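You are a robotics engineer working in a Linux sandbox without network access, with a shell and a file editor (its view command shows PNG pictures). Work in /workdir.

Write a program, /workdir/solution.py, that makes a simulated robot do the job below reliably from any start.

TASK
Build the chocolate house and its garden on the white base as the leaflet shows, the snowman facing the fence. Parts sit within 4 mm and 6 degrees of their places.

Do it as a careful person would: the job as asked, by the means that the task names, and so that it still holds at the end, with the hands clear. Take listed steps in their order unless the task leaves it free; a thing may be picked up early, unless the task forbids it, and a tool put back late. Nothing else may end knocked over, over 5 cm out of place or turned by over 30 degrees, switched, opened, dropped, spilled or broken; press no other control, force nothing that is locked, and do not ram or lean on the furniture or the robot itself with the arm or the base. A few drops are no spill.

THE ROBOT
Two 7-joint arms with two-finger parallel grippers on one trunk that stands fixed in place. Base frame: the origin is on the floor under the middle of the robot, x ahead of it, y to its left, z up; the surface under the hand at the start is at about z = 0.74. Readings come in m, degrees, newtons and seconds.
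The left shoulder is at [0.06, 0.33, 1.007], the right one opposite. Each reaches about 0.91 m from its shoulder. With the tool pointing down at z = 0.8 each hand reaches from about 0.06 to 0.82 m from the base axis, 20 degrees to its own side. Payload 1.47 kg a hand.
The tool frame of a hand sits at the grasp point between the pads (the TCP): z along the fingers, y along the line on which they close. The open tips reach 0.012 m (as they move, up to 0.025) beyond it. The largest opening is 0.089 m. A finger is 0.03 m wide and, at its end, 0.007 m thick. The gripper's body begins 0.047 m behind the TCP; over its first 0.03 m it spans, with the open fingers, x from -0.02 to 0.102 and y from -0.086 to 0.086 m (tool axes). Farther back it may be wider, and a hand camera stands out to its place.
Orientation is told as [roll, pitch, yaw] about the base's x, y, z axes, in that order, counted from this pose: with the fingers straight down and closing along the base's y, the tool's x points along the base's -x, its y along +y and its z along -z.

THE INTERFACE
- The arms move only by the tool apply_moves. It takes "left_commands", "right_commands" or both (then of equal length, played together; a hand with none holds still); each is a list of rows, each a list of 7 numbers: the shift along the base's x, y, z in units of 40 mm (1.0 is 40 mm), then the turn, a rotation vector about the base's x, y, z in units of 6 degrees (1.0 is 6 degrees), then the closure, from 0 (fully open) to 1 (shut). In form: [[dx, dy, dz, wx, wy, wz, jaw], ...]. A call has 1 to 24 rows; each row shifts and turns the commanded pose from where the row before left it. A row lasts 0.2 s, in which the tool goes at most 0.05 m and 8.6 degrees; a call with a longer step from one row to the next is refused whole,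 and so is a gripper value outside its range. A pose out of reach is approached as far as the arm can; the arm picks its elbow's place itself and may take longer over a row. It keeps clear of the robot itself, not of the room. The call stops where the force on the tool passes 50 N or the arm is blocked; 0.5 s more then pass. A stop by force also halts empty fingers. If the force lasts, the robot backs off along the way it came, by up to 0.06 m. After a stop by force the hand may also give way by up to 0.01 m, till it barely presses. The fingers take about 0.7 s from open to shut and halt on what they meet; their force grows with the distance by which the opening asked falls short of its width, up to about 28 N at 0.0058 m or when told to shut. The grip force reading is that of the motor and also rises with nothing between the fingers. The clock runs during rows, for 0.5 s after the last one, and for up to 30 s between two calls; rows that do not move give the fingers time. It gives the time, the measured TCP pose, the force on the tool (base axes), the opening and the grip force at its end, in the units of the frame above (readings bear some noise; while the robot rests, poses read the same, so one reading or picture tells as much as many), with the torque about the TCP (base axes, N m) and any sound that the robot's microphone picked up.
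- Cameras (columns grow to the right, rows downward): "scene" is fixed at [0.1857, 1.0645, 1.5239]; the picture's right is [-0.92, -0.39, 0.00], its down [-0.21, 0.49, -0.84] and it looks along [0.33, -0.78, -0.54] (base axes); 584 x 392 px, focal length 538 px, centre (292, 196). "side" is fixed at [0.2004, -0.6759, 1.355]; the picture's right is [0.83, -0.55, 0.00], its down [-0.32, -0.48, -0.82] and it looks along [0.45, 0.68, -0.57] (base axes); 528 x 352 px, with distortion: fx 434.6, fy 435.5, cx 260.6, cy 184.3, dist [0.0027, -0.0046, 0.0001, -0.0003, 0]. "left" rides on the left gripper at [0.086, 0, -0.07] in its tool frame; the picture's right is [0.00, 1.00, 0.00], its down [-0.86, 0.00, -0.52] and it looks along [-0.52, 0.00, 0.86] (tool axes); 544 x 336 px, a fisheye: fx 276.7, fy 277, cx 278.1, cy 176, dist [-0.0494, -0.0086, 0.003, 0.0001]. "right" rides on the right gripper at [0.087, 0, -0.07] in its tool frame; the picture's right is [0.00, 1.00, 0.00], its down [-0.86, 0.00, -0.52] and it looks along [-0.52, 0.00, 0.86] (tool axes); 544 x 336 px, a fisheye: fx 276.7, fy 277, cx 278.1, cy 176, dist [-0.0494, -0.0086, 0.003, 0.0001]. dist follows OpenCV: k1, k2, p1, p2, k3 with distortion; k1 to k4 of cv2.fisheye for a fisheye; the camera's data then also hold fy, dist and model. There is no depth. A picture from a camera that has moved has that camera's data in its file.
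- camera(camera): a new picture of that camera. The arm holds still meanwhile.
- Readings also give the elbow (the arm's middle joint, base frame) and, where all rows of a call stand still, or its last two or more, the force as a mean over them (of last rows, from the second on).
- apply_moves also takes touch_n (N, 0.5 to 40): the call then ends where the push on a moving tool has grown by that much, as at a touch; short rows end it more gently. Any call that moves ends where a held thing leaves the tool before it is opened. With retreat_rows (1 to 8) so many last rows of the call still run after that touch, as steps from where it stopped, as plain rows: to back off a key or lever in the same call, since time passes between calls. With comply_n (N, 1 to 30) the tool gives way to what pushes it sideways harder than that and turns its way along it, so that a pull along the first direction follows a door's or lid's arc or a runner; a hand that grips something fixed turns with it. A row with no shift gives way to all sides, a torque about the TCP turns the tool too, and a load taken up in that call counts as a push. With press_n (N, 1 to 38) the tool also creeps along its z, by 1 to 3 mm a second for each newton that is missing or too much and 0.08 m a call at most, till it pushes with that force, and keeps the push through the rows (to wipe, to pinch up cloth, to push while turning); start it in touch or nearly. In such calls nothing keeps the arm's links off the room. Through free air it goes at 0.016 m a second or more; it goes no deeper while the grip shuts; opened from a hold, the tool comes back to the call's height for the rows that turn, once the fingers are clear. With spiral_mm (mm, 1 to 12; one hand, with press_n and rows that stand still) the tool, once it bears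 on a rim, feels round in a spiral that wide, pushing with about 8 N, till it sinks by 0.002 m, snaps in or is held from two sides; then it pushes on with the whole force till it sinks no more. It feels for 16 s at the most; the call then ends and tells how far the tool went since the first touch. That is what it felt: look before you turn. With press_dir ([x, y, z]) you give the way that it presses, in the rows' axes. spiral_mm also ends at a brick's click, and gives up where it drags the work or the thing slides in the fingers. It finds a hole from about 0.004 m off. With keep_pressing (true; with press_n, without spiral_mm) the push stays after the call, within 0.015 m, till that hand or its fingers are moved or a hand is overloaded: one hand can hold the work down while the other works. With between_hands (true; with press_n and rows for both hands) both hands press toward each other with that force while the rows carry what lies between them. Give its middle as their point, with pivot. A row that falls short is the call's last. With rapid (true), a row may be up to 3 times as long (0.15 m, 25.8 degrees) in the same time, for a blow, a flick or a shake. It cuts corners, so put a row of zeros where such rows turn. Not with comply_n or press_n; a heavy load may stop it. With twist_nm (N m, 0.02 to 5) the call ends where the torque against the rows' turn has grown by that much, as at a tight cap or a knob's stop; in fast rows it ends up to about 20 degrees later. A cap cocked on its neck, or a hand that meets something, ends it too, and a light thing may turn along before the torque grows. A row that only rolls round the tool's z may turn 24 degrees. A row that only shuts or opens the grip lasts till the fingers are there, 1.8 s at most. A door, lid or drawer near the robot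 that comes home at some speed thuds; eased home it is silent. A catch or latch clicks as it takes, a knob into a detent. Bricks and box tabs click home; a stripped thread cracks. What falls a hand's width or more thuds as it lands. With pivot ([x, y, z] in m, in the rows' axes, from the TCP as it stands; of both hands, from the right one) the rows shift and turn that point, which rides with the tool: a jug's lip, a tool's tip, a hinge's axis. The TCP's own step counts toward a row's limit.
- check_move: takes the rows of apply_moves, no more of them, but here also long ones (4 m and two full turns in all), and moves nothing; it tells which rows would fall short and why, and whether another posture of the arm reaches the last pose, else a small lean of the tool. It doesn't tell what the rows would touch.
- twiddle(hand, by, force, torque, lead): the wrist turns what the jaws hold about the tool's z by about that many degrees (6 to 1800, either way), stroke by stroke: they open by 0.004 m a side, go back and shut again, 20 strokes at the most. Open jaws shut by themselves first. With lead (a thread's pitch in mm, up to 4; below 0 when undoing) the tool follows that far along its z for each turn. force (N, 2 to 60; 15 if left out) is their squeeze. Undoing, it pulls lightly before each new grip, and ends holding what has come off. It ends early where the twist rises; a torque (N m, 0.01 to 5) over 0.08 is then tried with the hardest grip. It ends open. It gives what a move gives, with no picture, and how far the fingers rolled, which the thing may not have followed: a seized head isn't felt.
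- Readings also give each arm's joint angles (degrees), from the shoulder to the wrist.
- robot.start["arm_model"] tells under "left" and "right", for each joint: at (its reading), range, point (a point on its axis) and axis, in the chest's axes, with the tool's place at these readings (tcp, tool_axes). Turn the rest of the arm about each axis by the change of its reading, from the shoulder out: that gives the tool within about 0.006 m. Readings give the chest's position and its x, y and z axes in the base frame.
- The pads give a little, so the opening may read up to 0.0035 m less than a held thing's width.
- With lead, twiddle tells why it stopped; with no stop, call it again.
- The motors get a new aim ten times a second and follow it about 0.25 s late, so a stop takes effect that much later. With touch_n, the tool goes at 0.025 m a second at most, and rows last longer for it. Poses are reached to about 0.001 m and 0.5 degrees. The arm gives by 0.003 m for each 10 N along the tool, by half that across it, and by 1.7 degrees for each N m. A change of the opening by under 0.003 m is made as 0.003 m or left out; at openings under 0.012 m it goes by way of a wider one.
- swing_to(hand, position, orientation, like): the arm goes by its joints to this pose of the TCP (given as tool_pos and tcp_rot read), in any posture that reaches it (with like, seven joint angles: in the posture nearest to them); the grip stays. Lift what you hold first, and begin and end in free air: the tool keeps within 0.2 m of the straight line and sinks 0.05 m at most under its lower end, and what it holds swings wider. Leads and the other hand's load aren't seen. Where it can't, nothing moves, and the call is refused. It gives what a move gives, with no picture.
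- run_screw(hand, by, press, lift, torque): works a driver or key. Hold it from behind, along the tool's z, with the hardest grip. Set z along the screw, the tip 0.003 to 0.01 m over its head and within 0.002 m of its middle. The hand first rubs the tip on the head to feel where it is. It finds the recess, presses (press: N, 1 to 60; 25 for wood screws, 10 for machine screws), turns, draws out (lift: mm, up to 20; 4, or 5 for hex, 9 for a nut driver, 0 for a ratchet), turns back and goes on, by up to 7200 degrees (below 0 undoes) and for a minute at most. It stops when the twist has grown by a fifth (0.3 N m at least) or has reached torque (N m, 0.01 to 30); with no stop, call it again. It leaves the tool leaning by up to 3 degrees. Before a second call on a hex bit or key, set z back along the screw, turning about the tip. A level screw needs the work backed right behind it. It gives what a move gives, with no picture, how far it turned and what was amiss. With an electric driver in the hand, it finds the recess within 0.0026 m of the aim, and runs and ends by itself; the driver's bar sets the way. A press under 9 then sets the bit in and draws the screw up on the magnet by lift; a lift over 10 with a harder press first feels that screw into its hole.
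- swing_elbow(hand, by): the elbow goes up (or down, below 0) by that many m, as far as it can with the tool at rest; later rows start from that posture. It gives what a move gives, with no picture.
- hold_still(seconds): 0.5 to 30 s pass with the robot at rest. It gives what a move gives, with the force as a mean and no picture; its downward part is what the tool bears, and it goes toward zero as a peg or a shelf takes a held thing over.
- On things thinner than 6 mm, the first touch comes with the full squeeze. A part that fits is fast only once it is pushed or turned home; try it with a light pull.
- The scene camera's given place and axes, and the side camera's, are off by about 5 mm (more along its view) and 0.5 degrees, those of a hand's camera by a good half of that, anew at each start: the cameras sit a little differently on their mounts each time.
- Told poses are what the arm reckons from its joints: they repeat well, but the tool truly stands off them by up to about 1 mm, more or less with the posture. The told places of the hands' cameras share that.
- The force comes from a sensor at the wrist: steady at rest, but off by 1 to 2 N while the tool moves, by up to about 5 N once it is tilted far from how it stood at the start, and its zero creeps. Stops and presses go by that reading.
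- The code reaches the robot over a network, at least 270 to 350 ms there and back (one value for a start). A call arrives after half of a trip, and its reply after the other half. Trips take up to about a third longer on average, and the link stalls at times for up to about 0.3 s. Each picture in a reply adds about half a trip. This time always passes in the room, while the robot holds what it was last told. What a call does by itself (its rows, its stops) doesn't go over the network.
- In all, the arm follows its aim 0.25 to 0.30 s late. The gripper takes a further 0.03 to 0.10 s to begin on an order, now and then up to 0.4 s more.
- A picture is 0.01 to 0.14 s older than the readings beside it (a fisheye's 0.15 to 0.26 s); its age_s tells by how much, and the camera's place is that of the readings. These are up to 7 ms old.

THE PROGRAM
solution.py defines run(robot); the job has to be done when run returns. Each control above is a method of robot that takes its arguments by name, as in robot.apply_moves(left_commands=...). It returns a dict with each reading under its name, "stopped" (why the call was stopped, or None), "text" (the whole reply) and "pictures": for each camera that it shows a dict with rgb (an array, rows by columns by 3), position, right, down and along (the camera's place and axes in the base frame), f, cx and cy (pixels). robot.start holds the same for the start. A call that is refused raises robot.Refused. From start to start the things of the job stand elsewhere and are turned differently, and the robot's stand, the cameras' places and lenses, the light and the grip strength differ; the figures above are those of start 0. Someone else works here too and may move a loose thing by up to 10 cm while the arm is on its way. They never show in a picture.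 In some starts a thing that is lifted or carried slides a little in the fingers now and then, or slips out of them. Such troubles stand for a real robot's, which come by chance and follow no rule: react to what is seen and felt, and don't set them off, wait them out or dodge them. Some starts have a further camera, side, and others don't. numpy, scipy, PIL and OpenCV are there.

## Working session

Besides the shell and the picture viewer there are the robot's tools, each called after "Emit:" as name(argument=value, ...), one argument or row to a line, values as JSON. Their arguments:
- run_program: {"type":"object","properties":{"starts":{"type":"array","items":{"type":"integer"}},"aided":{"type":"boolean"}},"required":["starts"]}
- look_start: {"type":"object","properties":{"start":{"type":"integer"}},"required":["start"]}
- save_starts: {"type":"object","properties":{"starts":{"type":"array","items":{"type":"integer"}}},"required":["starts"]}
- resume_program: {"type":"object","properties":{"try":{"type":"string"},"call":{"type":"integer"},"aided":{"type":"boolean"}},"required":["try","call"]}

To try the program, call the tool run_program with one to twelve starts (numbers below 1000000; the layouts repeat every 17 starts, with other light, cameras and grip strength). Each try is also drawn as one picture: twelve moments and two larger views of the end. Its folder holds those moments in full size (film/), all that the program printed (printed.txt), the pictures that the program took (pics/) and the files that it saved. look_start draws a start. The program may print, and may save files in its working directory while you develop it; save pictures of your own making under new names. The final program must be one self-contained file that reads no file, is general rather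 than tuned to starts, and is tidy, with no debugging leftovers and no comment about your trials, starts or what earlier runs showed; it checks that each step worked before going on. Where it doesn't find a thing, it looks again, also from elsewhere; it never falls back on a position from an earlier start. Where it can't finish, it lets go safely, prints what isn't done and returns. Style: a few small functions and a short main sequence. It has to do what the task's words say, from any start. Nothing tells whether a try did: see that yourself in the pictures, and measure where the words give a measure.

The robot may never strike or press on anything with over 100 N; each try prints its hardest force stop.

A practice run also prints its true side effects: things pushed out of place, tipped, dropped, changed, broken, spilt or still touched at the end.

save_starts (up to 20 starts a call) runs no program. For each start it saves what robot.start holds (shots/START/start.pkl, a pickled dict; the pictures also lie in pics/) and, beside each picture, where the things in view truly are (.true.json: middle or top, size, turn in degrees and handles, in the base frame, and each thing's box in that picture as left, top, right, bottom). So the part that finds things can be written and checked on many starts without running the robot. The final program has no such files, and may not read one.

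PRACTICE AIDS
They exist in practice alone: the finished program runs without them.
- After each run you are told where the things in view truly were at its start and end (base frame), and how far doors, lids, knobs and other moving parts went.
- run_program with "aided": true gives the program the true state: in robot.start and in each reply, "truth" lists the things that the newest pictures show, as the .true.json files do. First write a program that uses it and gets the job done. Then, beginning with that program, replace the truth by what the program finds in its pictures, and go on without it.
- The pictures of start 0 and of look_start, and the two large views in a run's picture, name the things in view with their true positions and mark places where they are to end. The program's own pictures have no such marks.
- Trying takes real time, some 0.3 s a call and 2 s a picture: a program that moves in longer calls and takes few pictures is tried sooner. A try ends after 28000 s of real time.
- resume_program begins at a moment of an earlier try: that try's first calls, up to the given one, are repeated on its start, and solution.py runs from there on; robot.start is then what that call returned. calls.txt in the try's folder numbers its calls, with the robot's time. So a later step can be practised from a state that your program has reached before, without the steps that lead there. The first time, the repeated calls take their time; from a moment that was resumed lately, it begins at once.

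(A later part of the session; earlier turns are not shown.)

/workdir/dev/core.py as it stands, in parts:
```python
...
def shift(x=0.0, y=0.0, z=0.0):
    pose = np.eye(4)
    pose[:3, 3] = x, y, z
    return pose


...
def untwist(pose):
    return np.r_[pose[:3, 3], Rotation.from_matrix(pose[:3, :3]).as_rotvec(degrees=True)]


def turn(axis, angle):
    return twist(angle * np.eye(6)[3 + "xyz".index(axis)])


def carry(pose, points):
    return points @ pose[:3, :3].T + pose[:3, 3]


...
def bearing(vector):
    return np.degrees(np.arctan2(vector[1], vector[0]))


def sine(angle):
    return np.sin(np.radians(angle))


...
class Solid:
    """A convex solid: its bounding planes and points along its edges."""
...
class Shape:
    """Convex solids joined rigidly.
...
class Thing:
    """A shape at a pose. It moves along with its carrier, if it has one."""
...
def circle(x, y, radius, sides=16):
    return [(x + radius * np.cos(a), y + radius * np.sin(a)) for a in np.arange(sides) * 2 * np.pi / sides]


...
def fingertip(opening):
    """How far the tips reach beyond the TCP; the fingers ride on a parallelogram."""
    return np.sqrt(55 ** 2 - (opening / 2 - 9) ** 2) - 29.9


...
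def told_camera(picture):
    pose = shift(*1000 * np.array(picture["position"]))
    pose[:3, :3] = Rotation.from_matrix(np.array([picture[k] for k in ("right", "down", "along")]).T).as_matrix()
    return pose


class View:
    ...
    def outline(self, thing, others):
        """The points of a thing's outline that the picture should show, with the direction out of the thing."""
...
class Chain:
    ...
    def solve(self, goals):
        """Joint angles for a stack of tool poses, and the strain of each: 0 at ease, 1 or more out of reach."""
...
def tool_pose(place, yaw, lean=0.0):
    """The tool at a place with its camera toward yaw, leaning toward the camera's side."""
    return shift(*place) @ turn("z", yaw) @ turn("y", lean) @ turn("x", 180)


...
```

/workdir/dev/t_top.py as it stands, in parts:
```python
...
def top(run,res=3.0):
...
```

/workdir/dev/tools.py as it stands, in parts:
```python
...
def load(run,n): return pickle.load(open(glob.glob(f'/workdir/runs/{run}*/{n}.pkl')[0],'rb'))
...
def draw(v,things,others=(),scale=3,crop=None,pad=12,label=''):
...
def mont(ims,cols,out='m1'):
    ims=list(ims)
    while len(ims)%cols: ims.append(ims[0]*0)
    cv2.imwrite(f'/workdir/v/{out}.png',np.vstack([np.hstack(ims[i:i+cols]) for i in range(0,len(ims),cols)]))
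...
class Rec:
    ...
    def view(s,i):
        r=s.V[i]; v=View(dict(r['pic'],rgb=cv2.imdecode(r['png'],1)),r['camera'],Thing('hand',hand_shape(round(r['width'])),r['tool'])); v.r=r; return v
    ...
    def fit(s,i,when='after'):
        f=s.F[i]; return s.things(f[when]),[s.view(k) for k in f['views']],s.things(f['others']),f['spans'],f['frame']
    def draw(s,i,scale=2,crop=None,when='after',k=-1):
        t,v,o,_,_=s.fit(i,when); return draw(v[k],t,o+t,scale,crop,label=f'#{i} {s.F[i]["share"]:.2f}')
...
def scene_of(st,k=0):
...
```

```bash
cd /workdir; cat dev/hook.py dev/tools.py dev/t_l.py dev/t_init.py dev/limit.py dev/drop.py dev/x_quick.py dev/build.sh; ls runs runs/022*; nproc
```

```text
# ======== dev hook
import pickle as _pk, time as _time, traceback as _tb
np.set_printoptions(precision=2, suppress=True, linewidth=200)
NOTES=[]; LOG=[]; STATES={}; _views=[]; _t0=_time.time(); _CLOCK=[0]; _ROB=[None]
_SH={id(v):k for k,v in list(globals().items()) if isinstance(v,Shape)}
_KN={id(v):k for k,v in list(globals().items()) if isinstance(v,Kind)}
def _th(t): return (t.name,_SH.get(id(t.shape)),None if t.pose is None else t.pose.copy())
_logf=open('log.txt','w')
def dbg(*a): print('%.0f'%_CLOCK[0],*a,file=_logf,flush=True)
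class _Rob:
    def __init__(s,r): s._r=r; s.start=r.start; s.Refused=r.Refused; s.last=r.start; s.n=0; s.npic=0
    def __getattr__(s,n):
        f=getattr(s._r,n)
        def g(**k):
            try: r=f(**k)
            except s.Refused as e: dbg('   refused',n,str(e)[:200]); raise
            s.n+=1
            if n=='camera': s.pic=r; s.npic+=1
            elif 'time_s' in r:
                s.last=r; _CLOCK[0]=r['time_s']
                ex=[l for l in r['text'].split('\n') if l and not l.startswith(('left_','right_','chest','time_s','left joints','right joints','truth','stops so far'))]
                if ex: dbg('   call',s.n,n,{a:b for a,b in k.items() if 'commands' not in a and a!='press_dir'},' | '.join(ex).replace('the force on the tool changed by as much as was asked; the commanded pose now lies on the row\'s line, as far along as the tool got','TOUCH')[:300])
            return r
        return g
_look=Arm.look
def _look2(self,*a,**k):
    v=_look(self,*a,**k); r=self.robot.pic; p=r['pictures'][self.side]
    v.idx=len(_views); v.truth=r.get('truth'); v.call=self.robot.n
    _views.append(dict(png=cv2.imencode('.png',p['rgb'])[1],pic={k:x for k,x in p.items() if k!='rgb'},camera=v.camera.copy(),tool=v.hand.pose.copy(),width=self.width,side=self.side,truth=v.truth,call=v.call,t=_CLOCK[0]))
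    return v
Arm.look=_look2
_fit=fit
def fit(thing,views,others,spans,traced=None,**k):
    things=traced or [thing]; p0=thing.pose; before=[_th(t) for t in things]; sh=_fit(thing,views,others,spans,traced,**k)
    LOG.append(dict(before=before,after=[_th(t) for t in things],views=[v.idx for v in views],others=[_th(t) for t in others if t not in things],spans=spans,frame=p0,share=sh))
    dbg('   fit#%d'%(len(LOG)-1),thing.name,len(things),'v',[v.idx for v in views],'share %.2f'%sh,untwist(inv(p0)@thing.pose))
    return sh
_TN={'gable':'gable wall','side wall':'side wall','door':'door slab','tree':'fir tree','fence':'fence panel','roof':'roof slab','candy stick':'candy stick',"snowman's body":'snowman body','wafer':'wafer roll','base':'snow base'}
def _tr(part,truth):
    ts=[t for t in truth or [] if t['name']==_TN.get(part.name)]
    if not ts: return None
    t=min(ts,key=lambda t:norm(np.array(t['centre'])*1e3-part.middle))
    return '%s tilt %s/%.0f dyaw %.1f'%(((np.array(t['centre'])*1e3-part.middle)@part.pose[:3,:3]).round(1),t['tilt'],np.degrees(np.arccos(part.pose[2,2].clip(-1,1))),(t['yaw']-bearing(part.pose[:3,0])+90)%180-90)
def _wrap(owner,name,after,before=None):
    f=owner[name] if isinstance(owner,dict) else getattr(owner,name)
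    def g(*a,**k):
        t0=_time.process_time()
        if before: before(*a)
        try: r=f(*a,**k)
        except Trouble as e:
            if not getattr(e,'told',0): e.told=1; dbg('TROUBLE in',name,e); NOTES.append('<%d %s: %s>'%(_CLOCK[0],name,str(e).replace('is not where it was','lost')[4:]))
            raise
        if after: after(r,_time.process_time()-t0,*a)
        return r
    if isinstance(owner,dict): owner[name]=g
    else: setattr(owner,name,g)
def _state(sc):
    return dict(origins=[(None if not getattr(t,'origin',None) else (sc.things.index(t.origin[0]) if t.origin[0] else None,)+tuple(t.origin[1:])) for t in sc.things],table=sc.table,back=sc.back,mounts=[(a.mount,a.told_mount,a.opening) for a in sc.arms],
      things=[(t.name,_KN[id(t.kind)] if isinstance(t,Part) else None,_SH[id(t.shape)],t.local if t.carrier in sc.things else t.pose,sc.things.index(t.carrier) if t.carrier in sc.things else None,t.upright,
               next((i for i,s in enumerate(t.kind.seats) if s is t.seat),None) if isinstance(t,Part) else None) for t in sc.things])
def _restore(sc,st):
    G=globals(); sc.table,sc.back=st['table'],st['back']; sc.things=[]
    for a,(m,t,o) in zip(sc.arms,st['mounts']): a.mount,a.told_mount,a.opening=m,t,o
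    for n,k,sh,loc,c,up,seat in st['things']:
        t=Part(G[k],loc) if k else Thing(n,G[sh],loc); t.upright=up; sc.things.append(t)
        if seat is not None: t.seat=t.kind.seats[seat]
    for t,row in zip(sc.things,st['things']): t.carrier=None if row[4] is None else sc.things[row[4]]
    sc.base=sc.things[0]
def _save(sc,label): STATES[_ROB[0].n]=(label,_state(sc))
_G=globals(); _tries=[0]
_wrap(_G,'build',lambda r,dt,sc,k:dbg('DONE',k.name),lambda sc,k:(_save(sc,k.name),dbg('BUILD',k.name,'after call',_ROB[0].n)))
_wrap(_G,'plan',lambda m,dt,sc,p,s:dbg('plan NONE') if m.arm is None else dbg('plan',p.name,m.arm.side,'cost %.2f hold %d'%(m.cost,p.holds.index(m.hold)),'final' if m.final else 'rest '+('slot' if m.carrier else 'table' if m.seat[2,2]>.99 else 'lying'),'held' if m.arm.part else '','%.1fs'%dt))
_wrap(_G,'approach',lambda r,dt,sc,m:dbg('approach',r,'truth',_tr(m.part,_views[-1]['truth'])))
_wrap(_G,'pick',None)
_wrap(_G,'drag',None,lambda sc,p:(dbg('DRAG',p.name),NOTES.append('drag')))
_wrap(_G,'way_out',lambda r,dt,*a:dbg('  way',r,dt))
_wrap(Arm,'grips',lambda r,dt,a,w:dbg('  grips',r,'%.1f mm %.1f N'%(a.width,_ROB[0].last[a.side+'_grip_force'])))
_wrap(_G,'check_hold',lambda r,dt,sc,a,v:dbg('  truth-held',_tr(a.part,v.truth),'w %.1f sq %.1f'%(a.width,_ROB[0].last[a.side+'_grip_force'])))
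_wrap(_G,'aim',lambda r,dt,sc,m,p:dbg('aimed',offset(m)))
def _low(r,dt,sc,m,f): _tries[0]+=1; dbg('lowered',r,offset(m),np.array(_ROB[0].last[m.arm.side+'_wrist_force']))
_wrap(_G,'lower',_low)
def _set(r,dt,sc,m): NOTES.append('%s%s%s%d'%('' if m.final else '*' if m.carrier else '^' if m.seat[2,2]>.99 else '_',m.part.name[-4:],m.arm.side[0].upper(),_tries[0])); dbg('set',offset(m))
_wrap(_G,'set_in',_set,lambda *a:_tries.__setitem__(0,0))
_wrap(_G,'place',lambda r,dt,sc,m:dbg('placed',offset(m),'truth',_tr(m.part,_views[-1]['truth'])))
_wrap(_G,'feel_height',lambda r,dt,*a:dbg('felt %.2f'%r))
_wrap(_G,'calibrate',lambda r,dt,a,b:dbg('calibrated',a.side,untwist(inv(a.told_mount)@a.mount),untwist(b.pose)))
_wrap(Scene,'find',lambda r,dt,sc,t,v,*a:dbg('found',t.name,untwist(t.pose),'upright' if t.upright else 'FALLEN','%.1fs'%dt,'truth',_tr(t,sum([x['truth'] or [] for x in _views[-3:]],[]))),lambda sc,t,v,*a:(dbg('find',t.name,'views',[x.idx for x in v]),LOG.append(dict(find=sc.things.index(t),state=_state(sc),views=[x.idx for x in v],share=0,after=[],before=[],others=[]))))
_wrap(Scene,'look_round',None,lambda sc,p:(dbg('look round',p),NOTES.append('o')))
_wrap(_G,'inspect',None,lambda sc:dbg('INSPECT'))
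_run=run
def run(robot):
    R=_ROB[0]=_Rob(robot)
    try: (globals().get('experiment') or _run)(R)
    except Exception: print(_tb.format_exc()[-600:])
    print(' '.join(NOTES)); print('calls',R.n,'pics',R.npic,'sim %.0f real %.0f cpu %.0f'%(_CLOCK[0],_time.time()-_t0,_time.process_time()))
    _pk.dump(dict(views=_views,fits=LOG,states=STATES),open('rec.pkl','wb'))
def _ln(r,dt,a,*goals):
    g=gap(a.pose,goals[-1])
    if (r or norm(g)>2) and _INPICK[0]: dbg('   line short',g,np.array(_ROB[0].last[a.side+'_wrist_force']),np.array(_ROB[0].last[a.side+'_torque']))
_INPICK=[0]; _wrap(Arm,'line',_ln); _wrap(_G,'pick',lambda *a:_INPICK.__setitem__(0,0),lambda *a:_INPICK.__setitem__(0,1))
import sys; sys.path.insert(0,'/workdir/dev')
from core import *
import pickle, glob, json, time
np.set_printoptions(precision=2, suppress=True, linewidth=170)
def load(run,n): return pickle.load(open(glob.glob(f'/workdir/runs/{run}*/{n}.pkl')[0],'rb'))
MOUNT0=shift(86.4,0,-70.1)@turn('y',-31.1)@turn('z',90)
CORR0={'left':twist([0.67,1.7,1.47,-.05,.04,-.01]),'right':twist([2.8,4.4,-5.1,-.16,-.28,-.22])}
def toolof(r,side):
    T=shift(*1000*np.array(r[side+'_tool_pos'])); T[:3,:3]=Rotation.from_euler('xyz',r[side+'_tcp_rot'],degrees=True).as_matrix(); return T@DOWN
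def oldview(run,n):
    d=load(run,n); cam=told_camera(d['pic']); tool=cam@inv(MOUNT0)
    if run=='003': side='left' if n[0] in 'bk' else 'right'; d['reply'][side+'_gripper_width']=.089
    else: side=min(('left','right'),key=lambda s:norm(toolof(d['reply'],s)[:3,3]-tool[:3,3]))
    v=View(d['pic'],cam@CORR0[side],Thing('hand',hand_shape(round(d['reply'][side+'_gripper_width']*1000)),tool)); v.d=d; v.side=side
    return v
def draw(v,things,others=(),scale=3,crop=None,pad=12,label=''):
    im=cv2.resize(np.clip(v.rgb[:,:,::-1],0,255).astype(np.uint8),None,fx=scale,fy=scale,interpolation=cv2.INTER_CUBIC); al=[]
    for t in things:
        p,n=v.outline(t,list(others)); uv=(v.pixels(p)+.5)*scale-.5; al.append(uv)
        for u in uv: cv2.circle(im,(int(round(u[0])),int(round(u[1]))),1,(255,255,0),-1)
    if crop:
        al=np.concatenate(al)
        c=(al.min(0)+al.max(0))/2 if len(al) else np.array([272,168])*scale
        im=cv2.getRectSubPix(im,crop,(float(round(c[0])),float(round(c[1]))))
    im=np.ascontiguousarray(im[::-1,::-1]); cv2.putText(im,label,(3,16),0,.55,(0,255,255),2)
    return im
def mont(ims,cols,out='m1'):
    ims=list(ims)
    while len(ims)%cols: ims.append(ims[0]*0)
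    cv2.imwrite(f'/workdir/v/{out}.png',np.vstack([np.hstack(ims[i:i+cols]) for i in range(0,len(ims),cols)]))
import core
class Rec:
    def __init__(s,run):
        s.dir=sorted(glob.glob(f'/workdir/runs/{run}*'),key=len)[0]; d=pickle.load(open(s.dir+'/rec.pkl','rb')); s.V,s.F=d['views'],d['fits']; s.d=d
    def view(s,i):
        r=s.V[i]; v=View(dict(r['pic'],rgb=cv2.imdecode(r['png'],1)),r['camera'],Thing('hand',hand_shape(round(r['width'])),r['tool'])); v.r=r; return v
    def things(s,l): return [Thing(n,getattr(core,k),p) for n,k,p in l if k and p is not None]
    def fit(s,i,when='after'):
        f=s.F[i]; return s.things(f[when]),[s.view(k) for k in f['views']],s.things(f['others']),f['spans'],f['frame']
    def draw(s,i,scale=2,crop=None,when='after',k=-1):
        t,v,o,_,_=s.fit(i,when); return draw(v[k],t,o+t,scale,crop,label=f'#{i} {s.F[i]["share"]:.2f}')
import resource
def rss(): return resource.getrusage(resource.RUSAGE_SELF).ru_maxrss//1024
class _R0:
    def __init__(s,k=0): s.start=pickle.load(open(f'/workdir/shots/{k}/start.pkl','rb'))
def scene_of(st,k=0):
    sc=Scene(_R0(k)); G=vars(core); sc.table,sc.back=st['table'],st['back']; sc.things=[]
    for a,(m,t,o) in zip(sc.arms,st['mounts']): a.mount,a.told_mount,a.opening=m,t,o
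    for n,k,sh,loc,c,up,seat in st['things']:
        t=Part(G[k],loc) if k else Thing(n,G[sh],loc); t.upright=up; sc.things.append(t)
        if seat is not None: t.seat=t.kind.seats[seat]
    for t,row in zip(sc.things,st['things']): t.carrier=None if row[4] is None else sc.things[row[4]]
    for t,o in zip(sc.things,st.get('origins',[])):
        if o: t.origin=(None if o[0] is None else sc.things[o[0]],)+o[1:]
    sc.base=sc.things[0]; return sc
from tools import *
r=Rec('022_start30')
def leaf(w,h,a,back):
    return Shape([Solid([(x,y,z) for x,z in ((0,0),(h*sine(a),h*sine(90-a)),(back,0)) for y in (-w/2,w/2)],'white',8)])
t=Thing('l',leaf(420,297,18,180),shift(835,95,740))
V=[r.view(i) for i in range(20)]
n=[len(v.outline(t,[])[0]) for v in V]; print(n)
idx=np.argsort(n)[::-1][:6]
print(fit(t,[V[i] for i in idx],[],(10,10,0,0,0,3)),untwist(t.pose))
mont([draw(V[i],[t],[],1,None,label=str(i)) for i in idx],3)
from t_fall import *
# replay the first finds of recorded runs and compare with the state that the run went on with
for r in sys.argv[1:]:
    R=Rec(r); F=[f for f in R.F if 'find' in f]; out=[]; t0=time.time()
    ref=scene_of(sorted(R.d['states'].items())[0][1][1]) if R.d['states'] else None
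    for f in F[:7]:
        sc=scene_of(f['state']); th=sc.things[f['find']]; vs=[R.view(i) for i in f['views']]
        G=sorted(sc.guesses(th,vs,False),key=lambda g:-g.merit)
        if not G: out.append(th.name[-4:]+' NONE'); continue
        sc.adopt(th,G[0]); g=G[0]
        e=min((gap(o.pose,th.pose) for o in ref.things if o.name==th.name),key=lambda e:norm(e[:3])) if ref else np.zeros(6)
        out.append('%s m%.1f s%.2f p%.2f d%.0f/%.0f'%(th.name[-4:],g.merit,g.share,g.purity,norm(e[:3]),e[5]))
    if ref:
        w=ref.parts(WAFERS)[0]; p=w.pose; w.state=None,shift(0,0,0),False
        G=sorted(ref.guesses(w,vs,True),key=lambda g:-g.merit)
        out.append('wafer '+' '.join('m%.2f s%.2f p%.2f d%.0f'%(g.merit,g.share,g.purity,norm(g.place-carry(p,WAFER.middle))) for g in G[:1]))
    print(r[9:],'%.0fs'%(time.time()-t0),' | '.join(out),flush=True)


_p=plan
def plan(*a):
    if _CLOCK[0]>2600: raise Trouble('out of time')
    return _p(*a)


# ======== forced drops
_RNG=[None]; _PEND=[None]
_place0=place
def place(scene,move):
    if _PEND[0] is None: return _place0(scene,move)
    phase,_PEND[0]=_PEND[0],None; arm=move.arm; u=_RNG[0].uniform(); scene.use(arm)
    over=tool_for(move,(0,0,HOVER)); top=arm.aloft(over)
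    if phase=='lift': arm.line(shift(0,0,u*100-40)@arm.pose)
    elif phase=='swing':
        way=arm.chain.forward(np.linspace(*arm.chain.solve([arm.aloft(arm.pose),top])[0],11))[0]; arm.travel(arm.aloft(way[int(u*10.99)]))
    else: arm.travel(shift(0,0,20+u*(top[2,3]-over[2,3]-20))@over)
    dbg('DROP',move.part.name,phase,move.part.middle); NOTES.append('\n  DROP-'+move.part.name[-4:]+'-'+phase)
    arm.grip(move.hold.opening); arm.robot.hold_still(seconds=1.0)
    raise Lost(arm.release())
def _seed(R): _RNG[0]=np.random.default_rng(int(abs(R.start['left_tool_pos'][0]*1e4+R.start['right_tool_pos'][1]*1e7))+SEED)
def _try(sc,kind,phase,budget=520):
    _PEND[0]=phase; _END[0]=_CLOCK[0]+budget
    try: build(sc,kind); NOTES.append('OK'); return True
    except Trouble as e:
        NOTES.append('FAIL'); dbg('FAIL',e); _END[0]=1e9; withdraw(sc); return False
_END=[1e9]; _plan0=plan
def plan(*a):
    if _CLOCK[0]>_END[0]: raise Trouble('    out of time')
    return _plan0(*a)
SEED=3
_plan1=plan; _FORCE=[0]
def plan(sc,part,seat):
    if _FORCE[0] and part.carrier is None and not part.upright and not part.kind.soft:
        _FORCE[0]=0; return NO_MOVE
    return _plan1(sc,part,seat)
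def experiment(R):
    _seed(R); sc=Scene(R); sc.explore(); rng=_RNG[0]
    S=[[(GABLES,1),(WALLS,1),(GABLES,1)],[(BODIES,1),(HEADS,1),(STICKS,1)],[(BODIES,0),(HEADS,1),(FENCES,1),(DOORS,1)]][rng.integers(3)]
    for k,d in S:
        _FORCE[0]=rng.uniform()<.1
        ok=_try(sc,k,rng.choice(['swing','swing','lift','descent']) if d else None,560)
        if not ok and k in (GABLES,ROOFS,BODIES): break
        if _CLOCK[0]>1100: break
    inspect(sc); NOTES.append(str([t.name[-4:] for t in sc.things if getattr(t,'seat',None) is not None]))
#!/bin/bash
# usage: build.sh [extra files]
cd /workdir; cat src/*.py "$@" > solution.py; cat src/*.py > dev/core.py; python3 -m py_compile solution.py && wc -l solution.py
runs:
002_start0
003_start0
004_start0
005_start0
006_start0
007_start0
008_start0
009_start0
010_start0
011_start0
012_start0
012_start1
012_start2
013_start0
013_start1
013_start13
013_start3
013_start4
013_start9
014_start3
014_start4
014_start9
015_start0
015_start3
015_start4
015_start9
016_start0
016_start2
016_start4
016_start6
017_start1
017_start10
017_start11
017_start12
017_start14
017_start15
017_start16
017_start2
017_start5
017_start6
017_start7
017_start8
018_start0
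018_start1
018_start11
018_start2
018_start3
018_start4
018_start5
018_start7
018_start8
018_start9
019_start17
019_start18
019_start19
019_start20
019_start21
019_start22
019_start23
019_start24
020_start0
020_start1
020_start2
020_start3
020_start4
020_start5
020_start6
020_start7
020_start8
020_start9
021_start0
021_start1
021_start10
021_start11
021_start2
021_start3
021_start4
021_start5
021_start6
021_start7
021_start8
021_start9
022_start25
022_start26
022_start27
022_start28
022_start29
022_start30
022_start31
022_start32
022_start33
022_start34
022_start35
022_start36

runs/022_start25:
calls.txt
film
film.png
log.txt
pics
printed.txt
rec.pkl
solution.py

runs/022_start26:
calls.txt
film
film.png
log.txt
pics
printed.txt
rec.pkl
solution.py

runs/022_start27:
calls.txt
film
film.png
log.txt
pics
printed.txt
rec.pkl
solution.py

runs/022_start28:
calls.txt
film
film.png
log.txt
pics
printed.txt
rec.pkl
solution.py

runs/022_start29:
calls.txt
film
film.png
log.txt
pics
printed.txt
rec.pkl
solution.py

runs/022_start30:
calls.txt
film
film.png
log.txt
pics
printed.txt
rec.pkl
solution.py

runs/022_start31:
calls.txt
film
film.png
log.txt
pics
printed.txt
rec.pkl
solution.py

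runs/022_start32:
calls.txt
film
film.png
log.txt
pics
printed.txt
rec.pkl
solution.py

runs/022_start33:
calls.txt
film
film.png
log.txt
pics
printed.txt
rec.pkl
solution.py

runs/022_start34:
calls.txt
film
film.png
log.txt
pics
printed.txt
rec.pkl
solution.py

runs/022_start35:
calls.txt
film
film.png
log.txt
pics
printed.txt
rec.pkl
solution.py

runs/022_start36:
calls.txt
film
film.png
log.txt
pics
printed.txt
rec.pkl
solution.py
2
```

Emit:
look_start(
  start=30,
)

```text
time_s: 0.0
left_tool_pos: [0.3863, 0.2556, 1.0532]
left_tcp_rot: [0.1, -0.1, 0.1]
left_wrist_force: [0.0, 0.0, 0.0]
left_torque: [0.0, 0.0, 0.0]
left_gripper_width: 0.0889
left_grip_force: 0.0
left_joint angles: [80.7, -48.1, -45.5, 127.1, -32.3, 90.7, -133.9]
left_elbow: [0.0661, 0.527, 1.2299]
right_tool_pos: [0.4524, -0.0985, 1.0495]
right_tcp_rot: [0.1, 0.0, 0.0]
right_wrist_force: [0.0, 0.0, 0.0]
right_torque: [0.0, 0.0, 0.0]
right_gripper_width: 0.0889
right_grip_force: 0.1
right_joint angles: [30.4, -4.7, 0.1, 108.6, 0.0, 76.1, -149.5]
right_elbow: [0.084, -0.3162, 1.303]
chest position: [-0.0, -0.0001, 1.007]
chest axes: [[1.0, 0.0, 0.0], [0.0, 1.0, 0.0], [0.0, 0.0, 1.0]]
pictures: runs/023_start30/pics/000_scene.png, runs/023_start30/pics/000_right.png, runs/023_start30/pics/000_left.png, runs/023_start30/pics/000_side.png
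```

```bash
cd /workdir; cat dev/t_top.py; ls shots; python3 - <<'E'
import json,glob
for k in (13,):
    for f in glob.glob(f'shots/{k}/pics/*scene*.true.json')+glob.glob(f'shots/{k}/*scene*.true.json'):
        d=json.load(open(f))
        for t in (d if isinstance(d,list) else d.get('things',d)): print(t)
E
```

```text
from tools import *
def top(run,res=3.0):
    r=Rec(run); g=np.moveaxis(np.mgrid[1060:220:-res,640:-640:-res],0,-1); P=np.dstack([g,np.full(g.shape[:2],740.)])
    n=min(i for i,v in enumerate(r.V) if v['t']>170)
    acc=np.zeros(g.shape[:2]+(3,)); best=np.zeros(g.shape[:2])
    for i in range(n):
        v=r.view(i); px=v.pixels(P); ok=v.shows(px.reshape(-1,2),v.clear).reshape(best.shape)
        d=P-v.camera[:3,3]; w=ok*(-d[...,2])/norm(d,axis=2)**3*(-d[...,2]>240)
        c=sample(v.rgb,px); acc[w>best]=c[w>best]; best=np.maximum(w,best)
    im=np.ascontiguousarray(np.uint8(acc.clip(0,255))[:,:,::-1])
    for x in (800,900): cv2.line(im,(0,int((1060-x)/res)),(12,int((1060-x)/res)),(0,0,255)); cv2.line(im,(200,int((1060-x)/res)),(226,int((1060-x)/res)),(0,0,255))
    cv2.putText(im,run[4:],(3,270),0,.5,(0,255,255),1)
    return im
if __name__=='__main__': mont([top('022_start%d'%s) for s in range(25,37)],4)
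0
1
10
11
12
13
14
15
16
2
3
4
5
6
7
8
9
{'name': 'snow base', 'centre': [0.592, 0.094, 0.748], 'size': [0.272, 0.192, 0.016], 'yaw': -90.0, 'tilt': 0, 'foot_top_z': [0.74, 0.756], 'box': [219, 184, 346, 300]}
{'name': 'gable wall', 'centre': [0.634, 0.355, 0.796], 'size': [0.131, 0.007, 0.1], 'yaw': -79.0, 'tilt': 0, 'foot_top_z': [0.746, 0.846], 'box': [200, 283, 225, 359]}
{'name': 'gable wall', 'centre': [0.592, 0.347, 0.796], 'size': [0.131, 0.007, 0.1], 'yaw': -79.0, 'tilt': 0, 'foot_top_z': [0.746, 0.846], 'box': [227, 285, 248, 362]}
{'name': 'side wall', 'centre': [0.551, 0.339, 0.776], 'size': [0.081, 0.007, 0.061], 'yaw': -79.0, 'tilt': 0, 'foot_top_z': [0.746, 0.807], 'box': [257, 300, 270, 360]}
{'name': 'side wall', 'centre': [0.51, 0.33, 0.776], 'size': [0.081, 0.007, 0.061], 'yaw': -79.0, 'tilt': 0, 'foot_top_z': [0.746, 0.807], 'box': [283, 303, 294, 363]}
{'name': 'door slab', 'centre': [0.469, 0.322, 0.774], 'size': [0.028, 0.007, 0.056], 'yaw': -79.0, 'tilt': 0, 'foot_top_z': [0.746, 0.802], 'box': [310, 324, 317, 351]}
{'name': 'fir tree', 'centre': [0.706, -0.126, 0.79], 'size': [0.05, 0.007, 0.088], 'yaw': -88.0, 'tilt': 0, 'foot_top_z': [0.746, 0.834], 'box': [268, 134, 277, 163]}
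{'name': 'fir tree', 'centre': [0.709, -0.22, 0.79], 'size': [0.05, 0.007, 0.088], 'yaw': -88.0, 'tilt': 0, 'foot_top_z': [0.746, 0.834], 'box': [280, 113, 288, 141]}
{'name': 'fence panel', 'centre': [0.662, -0.127, 0.766], 'size': [0.07, 0.007, 0.04], 'yaw': -88.0, 'tilt': 0, 'foot_top_z': [0.746, 0.786], 'box': [284, 146, 295, 172]}
{'name': 'fence panel', 'centre': [0.665, -0.221, 0.766], 'size': [0.07, 0.007, 0.04], 'yaw': -88.0, 'tilt': 0, 'foot_top_z': [0.746, 0.786], 'box': [295, 126, 305, 149]}
{'name': 'roof slab', 'centre': [0.768, 0.013, 0.755], 'size': [0.069, 0.122, 0.031], 'yaw': -174.0, 'tilt': 0, 'foot_top_z': [0.74, 0.771], 'box': [204, 173, 249, 213]}
{'name': 'candy stick', 'centre': [0.609, -0.103, 0.776], 'size': [0.01, 0.01, 0.06], 'yaw': -88.0, 'tilt': 0, 'foot_top_z': [0.746, 0.806], 'box': [305, 155, 310, 174]}
{'name': 'roof slab', 'centre': [0.767, 0.27, 0.755], 'size': [0.069, 0.122, 0.031], 'yaw': 169.0, 'tilt': 0, 'foot_top_z': [0.74, 0.771], 'box': [138, 249, 207, 309]}
{'name': 'candy stick', 'centre': [0.611, -0.149, 0.776], 'size': [0.01, 0.01, 0.06], 'yaw': -88.0, 'tilt': 0, 'foot_top_z': [0.746, 0.806], 'box': [310, 144, 315, 163]}
{'name': 'wafer roll', 'centre': [0.553, -0.177, 0.762], 'size': [0.013, 0.013, 0.12], 'yaw': 2.0, 'tilt': 90, 'foot_top_z': [0.756, 0.769], 'box': [329, 142, 344, 174]}
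{'name': 'snowman body', 'centre': [0.432, -0.001, 0.759], 'size': [0.035, 0.035, 0.039], 'yaw': 173.0, 'tilt': 0, 'foot_top_z': [0.74, 0.779], 'box': [364, 207, 380, 225]}
```

View /workdir/runs/023_start30/pics/000_scene.png

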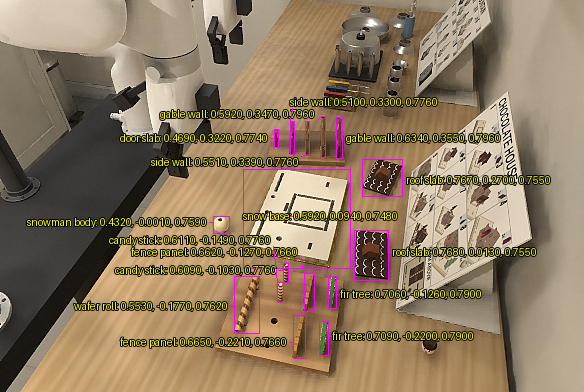

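```bash
cd /workdir; cat > dev/t_top2.py <<'E'
from t_top import *
runs=['019_start%d'%s for s in range(17,25)]+['022_start%d'%s for s in range(25,34)]
mont([top(r,4.0) for r in runs],5)
E
dev/py dev/t_top2.py 2>&1 | tail -3; cat dev/py
```

```text
#!/bin/bash
PYTHONPATH=$PYTHONPATH:/workdir/dev exec python3 "$@"
```

View /workdir/v/m1.png

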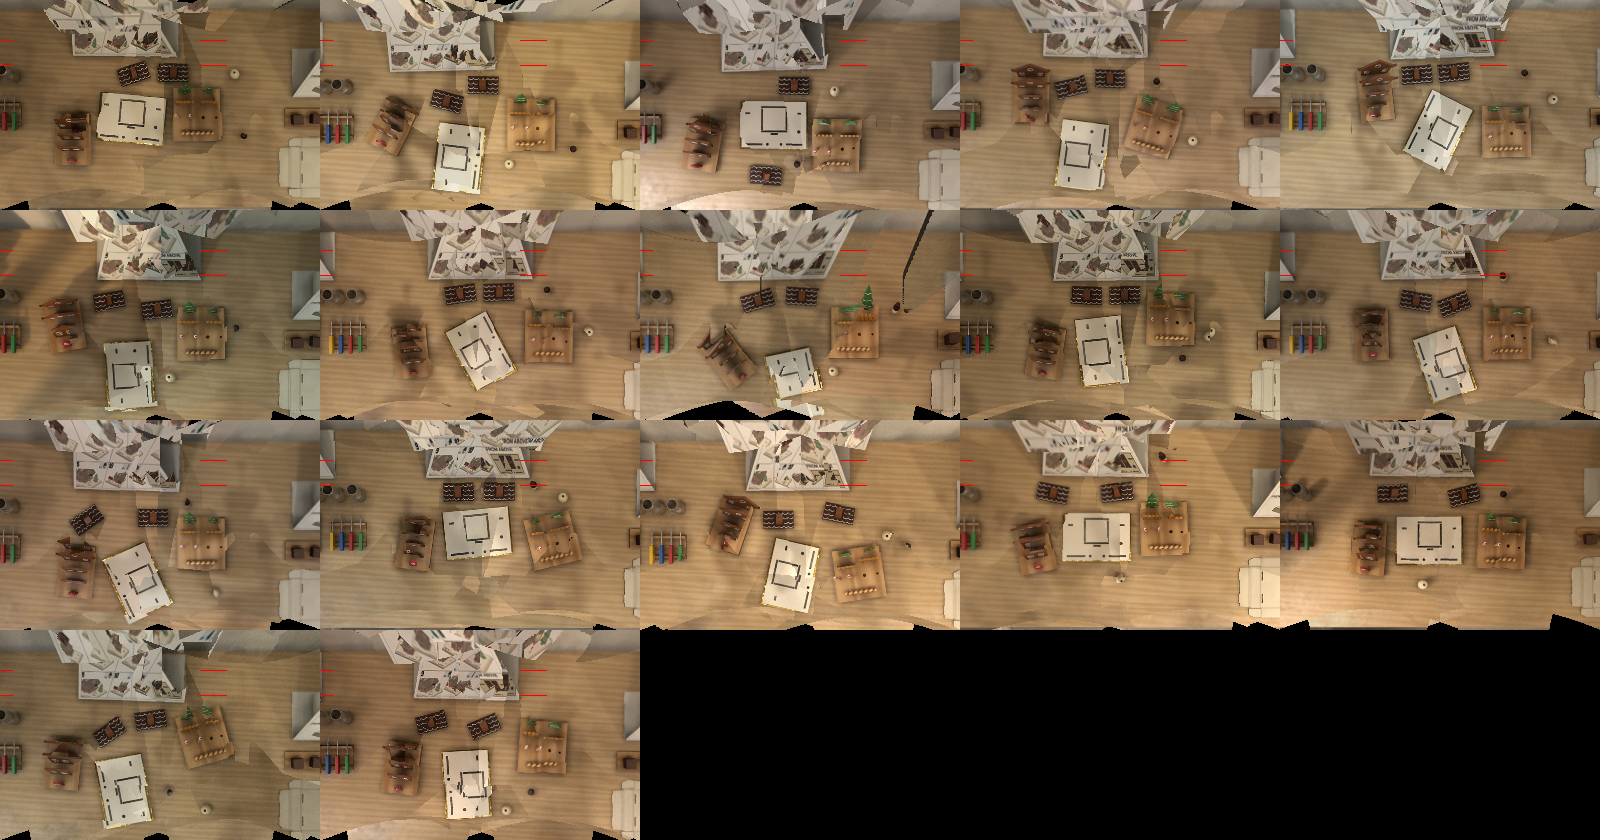

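```bash
cd /workdir; cat > dev/t_r.py <<'E'
from tools import *
r=Rec('022_start30'); print(r.d['states'].keys())
st=[f for f in r.F if 'find' in f][-1]['state']; sc=scene_of(st,13)
ch=sc.arms[1].chain
print(ch.points-ch.shoulder, ch.limits, ch.at, norm(ch.tool[:3,3]-ch.points[5]))
for d in (0,-20,-50,-80,20):
  p=np.array([891+d,-179,775.]); b=bearing(p-ch.shoulder)
  for yaw,sg in ((b+180,1),(b,-1)):
    out=[]
    for lean in (22,35,45,55,62,68):
        T=tool_pose(p,yaw,sg*lean)@shift(0,0,-fingertip(15))
        j,s=ch.solve([T,shift(0,0,60)@T]); out.append('%d:%.2f/%.2f q4 %.0f q6 %.0f'%(lean,s[0],s[1],j[0,3],j[0,5]))
    print(d,sg,' | '.join(out))
E
dev/py dev/t_r.py
```

```text
dict_keys([204, 233, 262, 307, 347, 375, 406, 436, 465, 524, 554, 585])
[[   0.     0.     0. ]
 [   0.     0.     0. ]
 [  33.   -20.1  290.4]
 [  74.3  -51.8  283.5]
 [ 351.6 -263.9  245.7]
 [ 351.6 -263.9  245.7]
 [ 411.8 -310.4  148.8]] [[-175.  175.]
 [-116.  118.]
 [-175.  175.]
 [  -3.  181.]
 [-175.  175.]
 [ -95.  178.]
 [-175.  175.]] [-31.39   7.59  -6.   101.4    0.79  71.01 142.42] 258.2205839974806
0 1 22:22.30/100.95 q4 30 q6 46 | 35:1.50/1.50 q4 52 q6 24 | 45:1.50/1.50 q4 65 q6 4 | 55:1.50/1.50 q4 70 q6 -13 | 62:1.50/1.50 q4 70 q6 -23 | 68:1.50/1.50 q4 68 q6 -31
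0 -1 22:22.42/102.09 q4 30 q6 46 | 35:0.75/0.72 q4 52 q6 24 | 45:1.43/1.26 q4 65 q6 4 | 55:1.09/1.23 q4 70 q6 -13 | 62:0.67/0.79 q4 70 q6 -23 | 68:0.37/0.45 q4 68 q6 -31
-20 1 22:2.05/3.48 q4 23 q6 54 | 35:1.50/1.50 q4 63 q6 19 | 45:1.60/1.50 q4 74 q6 -0 | 55:1.50/1.50 q4 78 q6 -17 | 62:1.50/1.50 q4 78 q6 -27 | 68:1.50/1.50 q4 76 q6 -35
-20 -1 22:2.13/3.56 q4 23 q6 54 | 35:0.85/0.64 q4 63 q6 19 | 45:1.60/1.42 q4 74 q6 -0 | 55:0.93/1.09 q4 78 q6 -17 | 62:0.51/0.65 q4 78 q6 -27 | 68:0.19/0.30 q4 76 q6 -35
-50 1 22:1.50/1.50 q4 55 q6 40 | 35:1.50/1.50 q4 76 q6 13 | 45:1.44/1.59 q4 85 q6 -5 | 55:1.50/1.50 q4 88 q6 -22 | 62:1.50/1.50 q4 88 q6 -33 | 68:1.50/1.50 q4 86 q6 -41
-50 -1 22:0.68/0.71 q4 55 q6 40 | 35:1.09/0.87 q4 76 q6 13 | 45:1.38/1.59 q4 85 q6 -5 | 55:0.72/0.90 q4 88 q6 -22 | 62:0.30/0.45 q4 88 q6 -33 | 68:0.00/0.10 q4 86 q6 -41
-80 1 22:1.50/1.50 q4 71 q6 33 | 35:1.50/1.50 q4 87 q6 8 | 45:1.50/1.46 q4 94 q6 -10 | 55:1.50/1.50 q4 97 q6 -27 | 62:1.50/1.50 q4 97 q6 -37 | 68:1.50/1.50 q4 95 q6 -46
-80 -1 22:0.31/0.33 q4 71 q6 33 | 35:1.30/1.06 q4 87 q6 8 | 45:1.19/1.42 q4 94 q6 -10 | 55:0.53/0.73 q4 97 q6 -27 | 62:0.10/0.28 q4 97 q6 -37 | 68:0.00/0.00 q4 95 q6 -46
20 1 22:148.22/224.43 q4 35 q6 47 | 35:1.50/1.50 q4 28 q6 35 | 45:1.50/1.50 q4 54 q6 9 | 55:1.49/1.40 q4 61 q6 -8 | 62:1.50/1.50 q4 61 q6 -19 | 68:1.50/1.50 q4 59 q6 -26
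20 -1 22:148.59/224.72 q4 35 q6 47 | 35:1.00/0.98 q4 27 q6 36 | 45:1.22/1.07 q4 54 q6 9 | 55:1.28/1.40 q4 61 q6 -8 | 62:0.86/0.95 q4 61 q6 -19 | 68:0.61/0.61 q4 59 q6 -26
```

```bash
cd /workdir; cat > dev/t_l.py <<'E'
from tools import *
def leaf(w,h,a):
    return Shape([Solid([(x,y,z) for x,z in ((0,0),(h*sine(a),h*sine(90-a)),(2*h*sine(a),0)) for y in (-w/2,w/2)],'white',8)])
for run,p in (('022_start30',(837.6,99.5)),('022_start26',None)):
    r=Rec(run)
    V=[r.view(i) for i in range(20)]
    if p is None: break
    for a in (14,16,18,20,22,24):
      out=[]
      for h in (270,285,297,310):
        t=Thing('l',leaf(420,h,a),shift(*p,740))
        n=[len(v.outline(t,[])[0]) for v in V]
        idx=np.argsort(n)[::-1][:6]
        s=fit(t,[V[i] for i in idx],[],(10,10,0,0,0,3)); out.append('%d: %.2f %s'%(h,s,untwist(t.pose)[[0,1,5]]))
      print(a,' | '.join(out))
    t=Thing('l',leaf(420,297,18),shift(*p,740)); fit(t,[V[i] for i in idx],[],(10,10,0,0,0,3))
    mont([draw(V[i],[t],[],1,None,label=str(i)) for i in idx],3)
E
dev/py dev/t_l.py
```

```text
14 270: 0.52 [837.89 100.03  -1.25] | 285: 0.53 [837.87  99.92  -1.25] | 297: 0.57 [840.59 101.56  -2.16] | 310: 0.54 [837.81  99.85  -1.25]
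16 270: 0.53 [837.74  99.7   -1.26] | 285: 0.54 [837.75  99.68  -1.27] | 297: 0.54 [837.93  99.86  -1.29] | 310: 0.54 [837.92  99.83  -1.29]
18 270: 0.58 [840.51 101.66  -2.14] | 285: 0.57 [840.52 101.65  -2.14] | 297: 0.57 [840.52 101.66  -2.14] | 310: 0.58 [840.51 101.66  -2.14]
20 270: 0.55 [837.62  99.48  -1.25] | 285: 0.55 [837.62  99.49  -1.25] | 297: 0.57 [840.56 101.63  -2.14] | 310: 0.56 [837.61  99.49  -1.25]
22 270: 0.57 [837.58  99.42  -1.26] | 285: 0.57 [837.56  99.44  -1.26] | 297: 0.57 [837.55  99.42  -1.26] | 310: 0.57 [837.57  99.44  -1.26]
24 270: 0.57 [837.6   99.42  -1.27] | 285: 0.58 [837.57  99.45  -1.26] | 297: 0.58 [837.58  99.41  -1.26] | 310: 0.58 [837.57  99.42  -1.26]
```

View /workdir/v/m1.png

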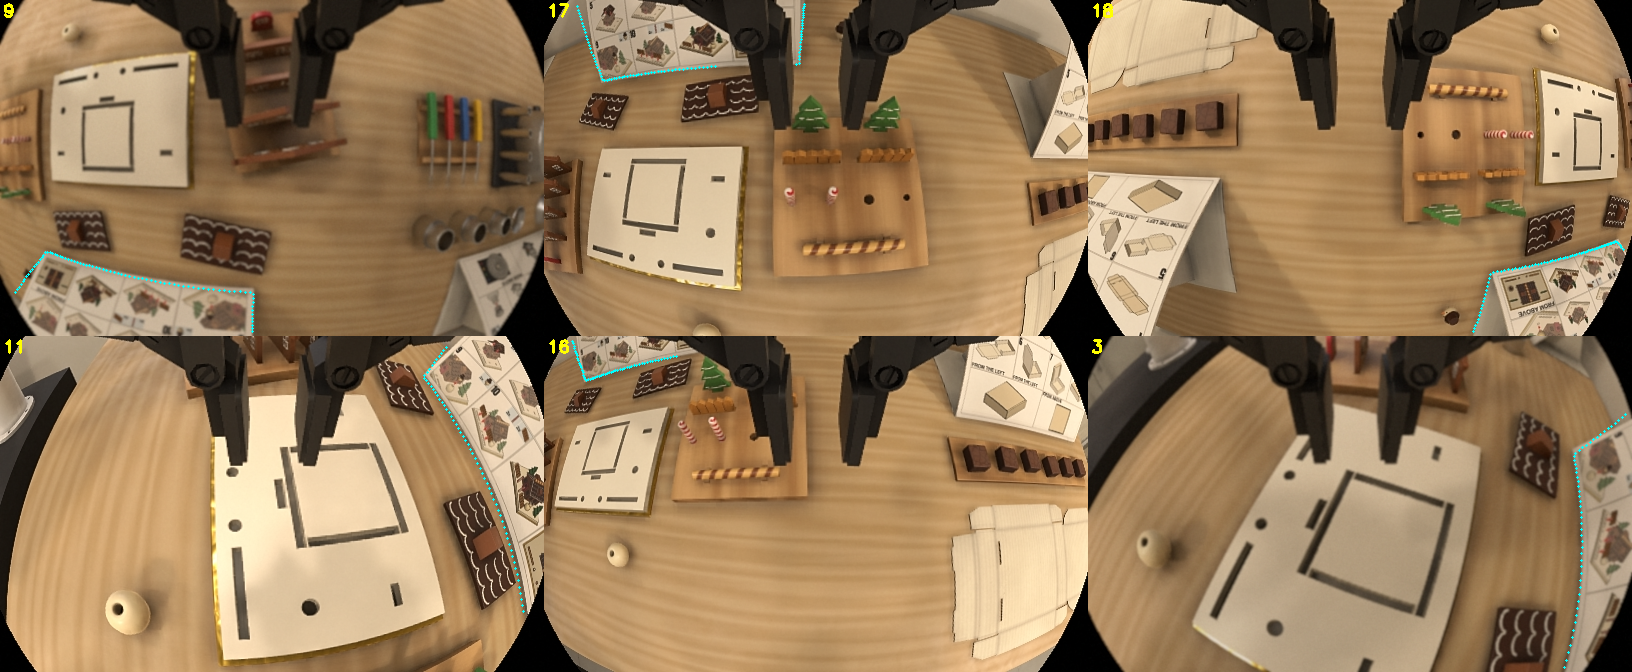

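```bash
cd /workdir; cat > dev/t_l2.py <<'E'
from tools import *
c=json.load(open('/workdir/runs/023_start30/pics/000_scene.json')); print({k:v for k,v in c.items()})
T=told_camera(c)
for uv in ((395,309),(556,212),(503,331)):
    d=T[:3,:3]@np.array([(uv[0]-c['cx'])/c['f'],(uv[1]-c['cy'])/c['f'],1]); o=T[:3,3]
    print(uv, o+d*(-110-o[1])/d[1], o+d*(740-o[2])/d[2])
E
dev/py dev/t_l2.py
```

```text
{'position': [0.7479, -0.5873, 1.4773], 'right': [0.9672, 0.2539, 0.0], 'down': [0.1764, -0.6722, -0.719], 'along': [-0.1825, 0.6955, -0.695], 'f': 431.5, 'cx': 292.0, 'cy': 196.0, 'age_s': 0.109}
(395, 309) [ 825.71 -110.    750.46] [ 826.83 -103.13  740.  ]
(556, 212) [ 988.2  -110.   1060.23] [1172.71  256.48  740.  ]
(503, 331) [1018.66 -110.    756.66] [1024.92  -98.97  740.  ]
```

```bash
cd /workdir; cat > dev/t_l2.py <<'E'
from tools import *
ims=[]
for k,cam in ((13,'scene'),(13,'side'),(0,'scene'),(0,'side')):
    s=pickle.load(open(f'/workdir/shots/{k}/start.pkl','rb'))
    if cam not in s['pictures']: continue
    c=s['pictures'][cam]; T=told_camera(c); im=cv2.resize(np.ascontiguousarray(c['rgb'][:,:,::-1]),None,fx=1.4,fy=1.4)
    t=Thing('l',Shape([Solid([(x,y,z) for x,z in ((0,0),(155,312),(190,0)) for y in (-210,210)],'white',8)]),shift(837.6,99.5,740)@turn('z',-1.3) if k==13 else shift(835,135,740))
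    P=carry(inv(T)@t.pose,t.shape.points); uv=(P[:,:2]/P[:,2:]*c['f']+(c['cx'],c['cy']))*1.4
    for u in uv: cv2.circle(im,tuple(np.int32(u).tolist()),1,(255,0,0),-1)
    ims.append(cv2.copyMakeBorder(im,0,549-im.shape[0],0,818-im.shape[1],0))
mont(ims,2)
E
dev/py dev/t_l2.py
```

```text
(no output)
```

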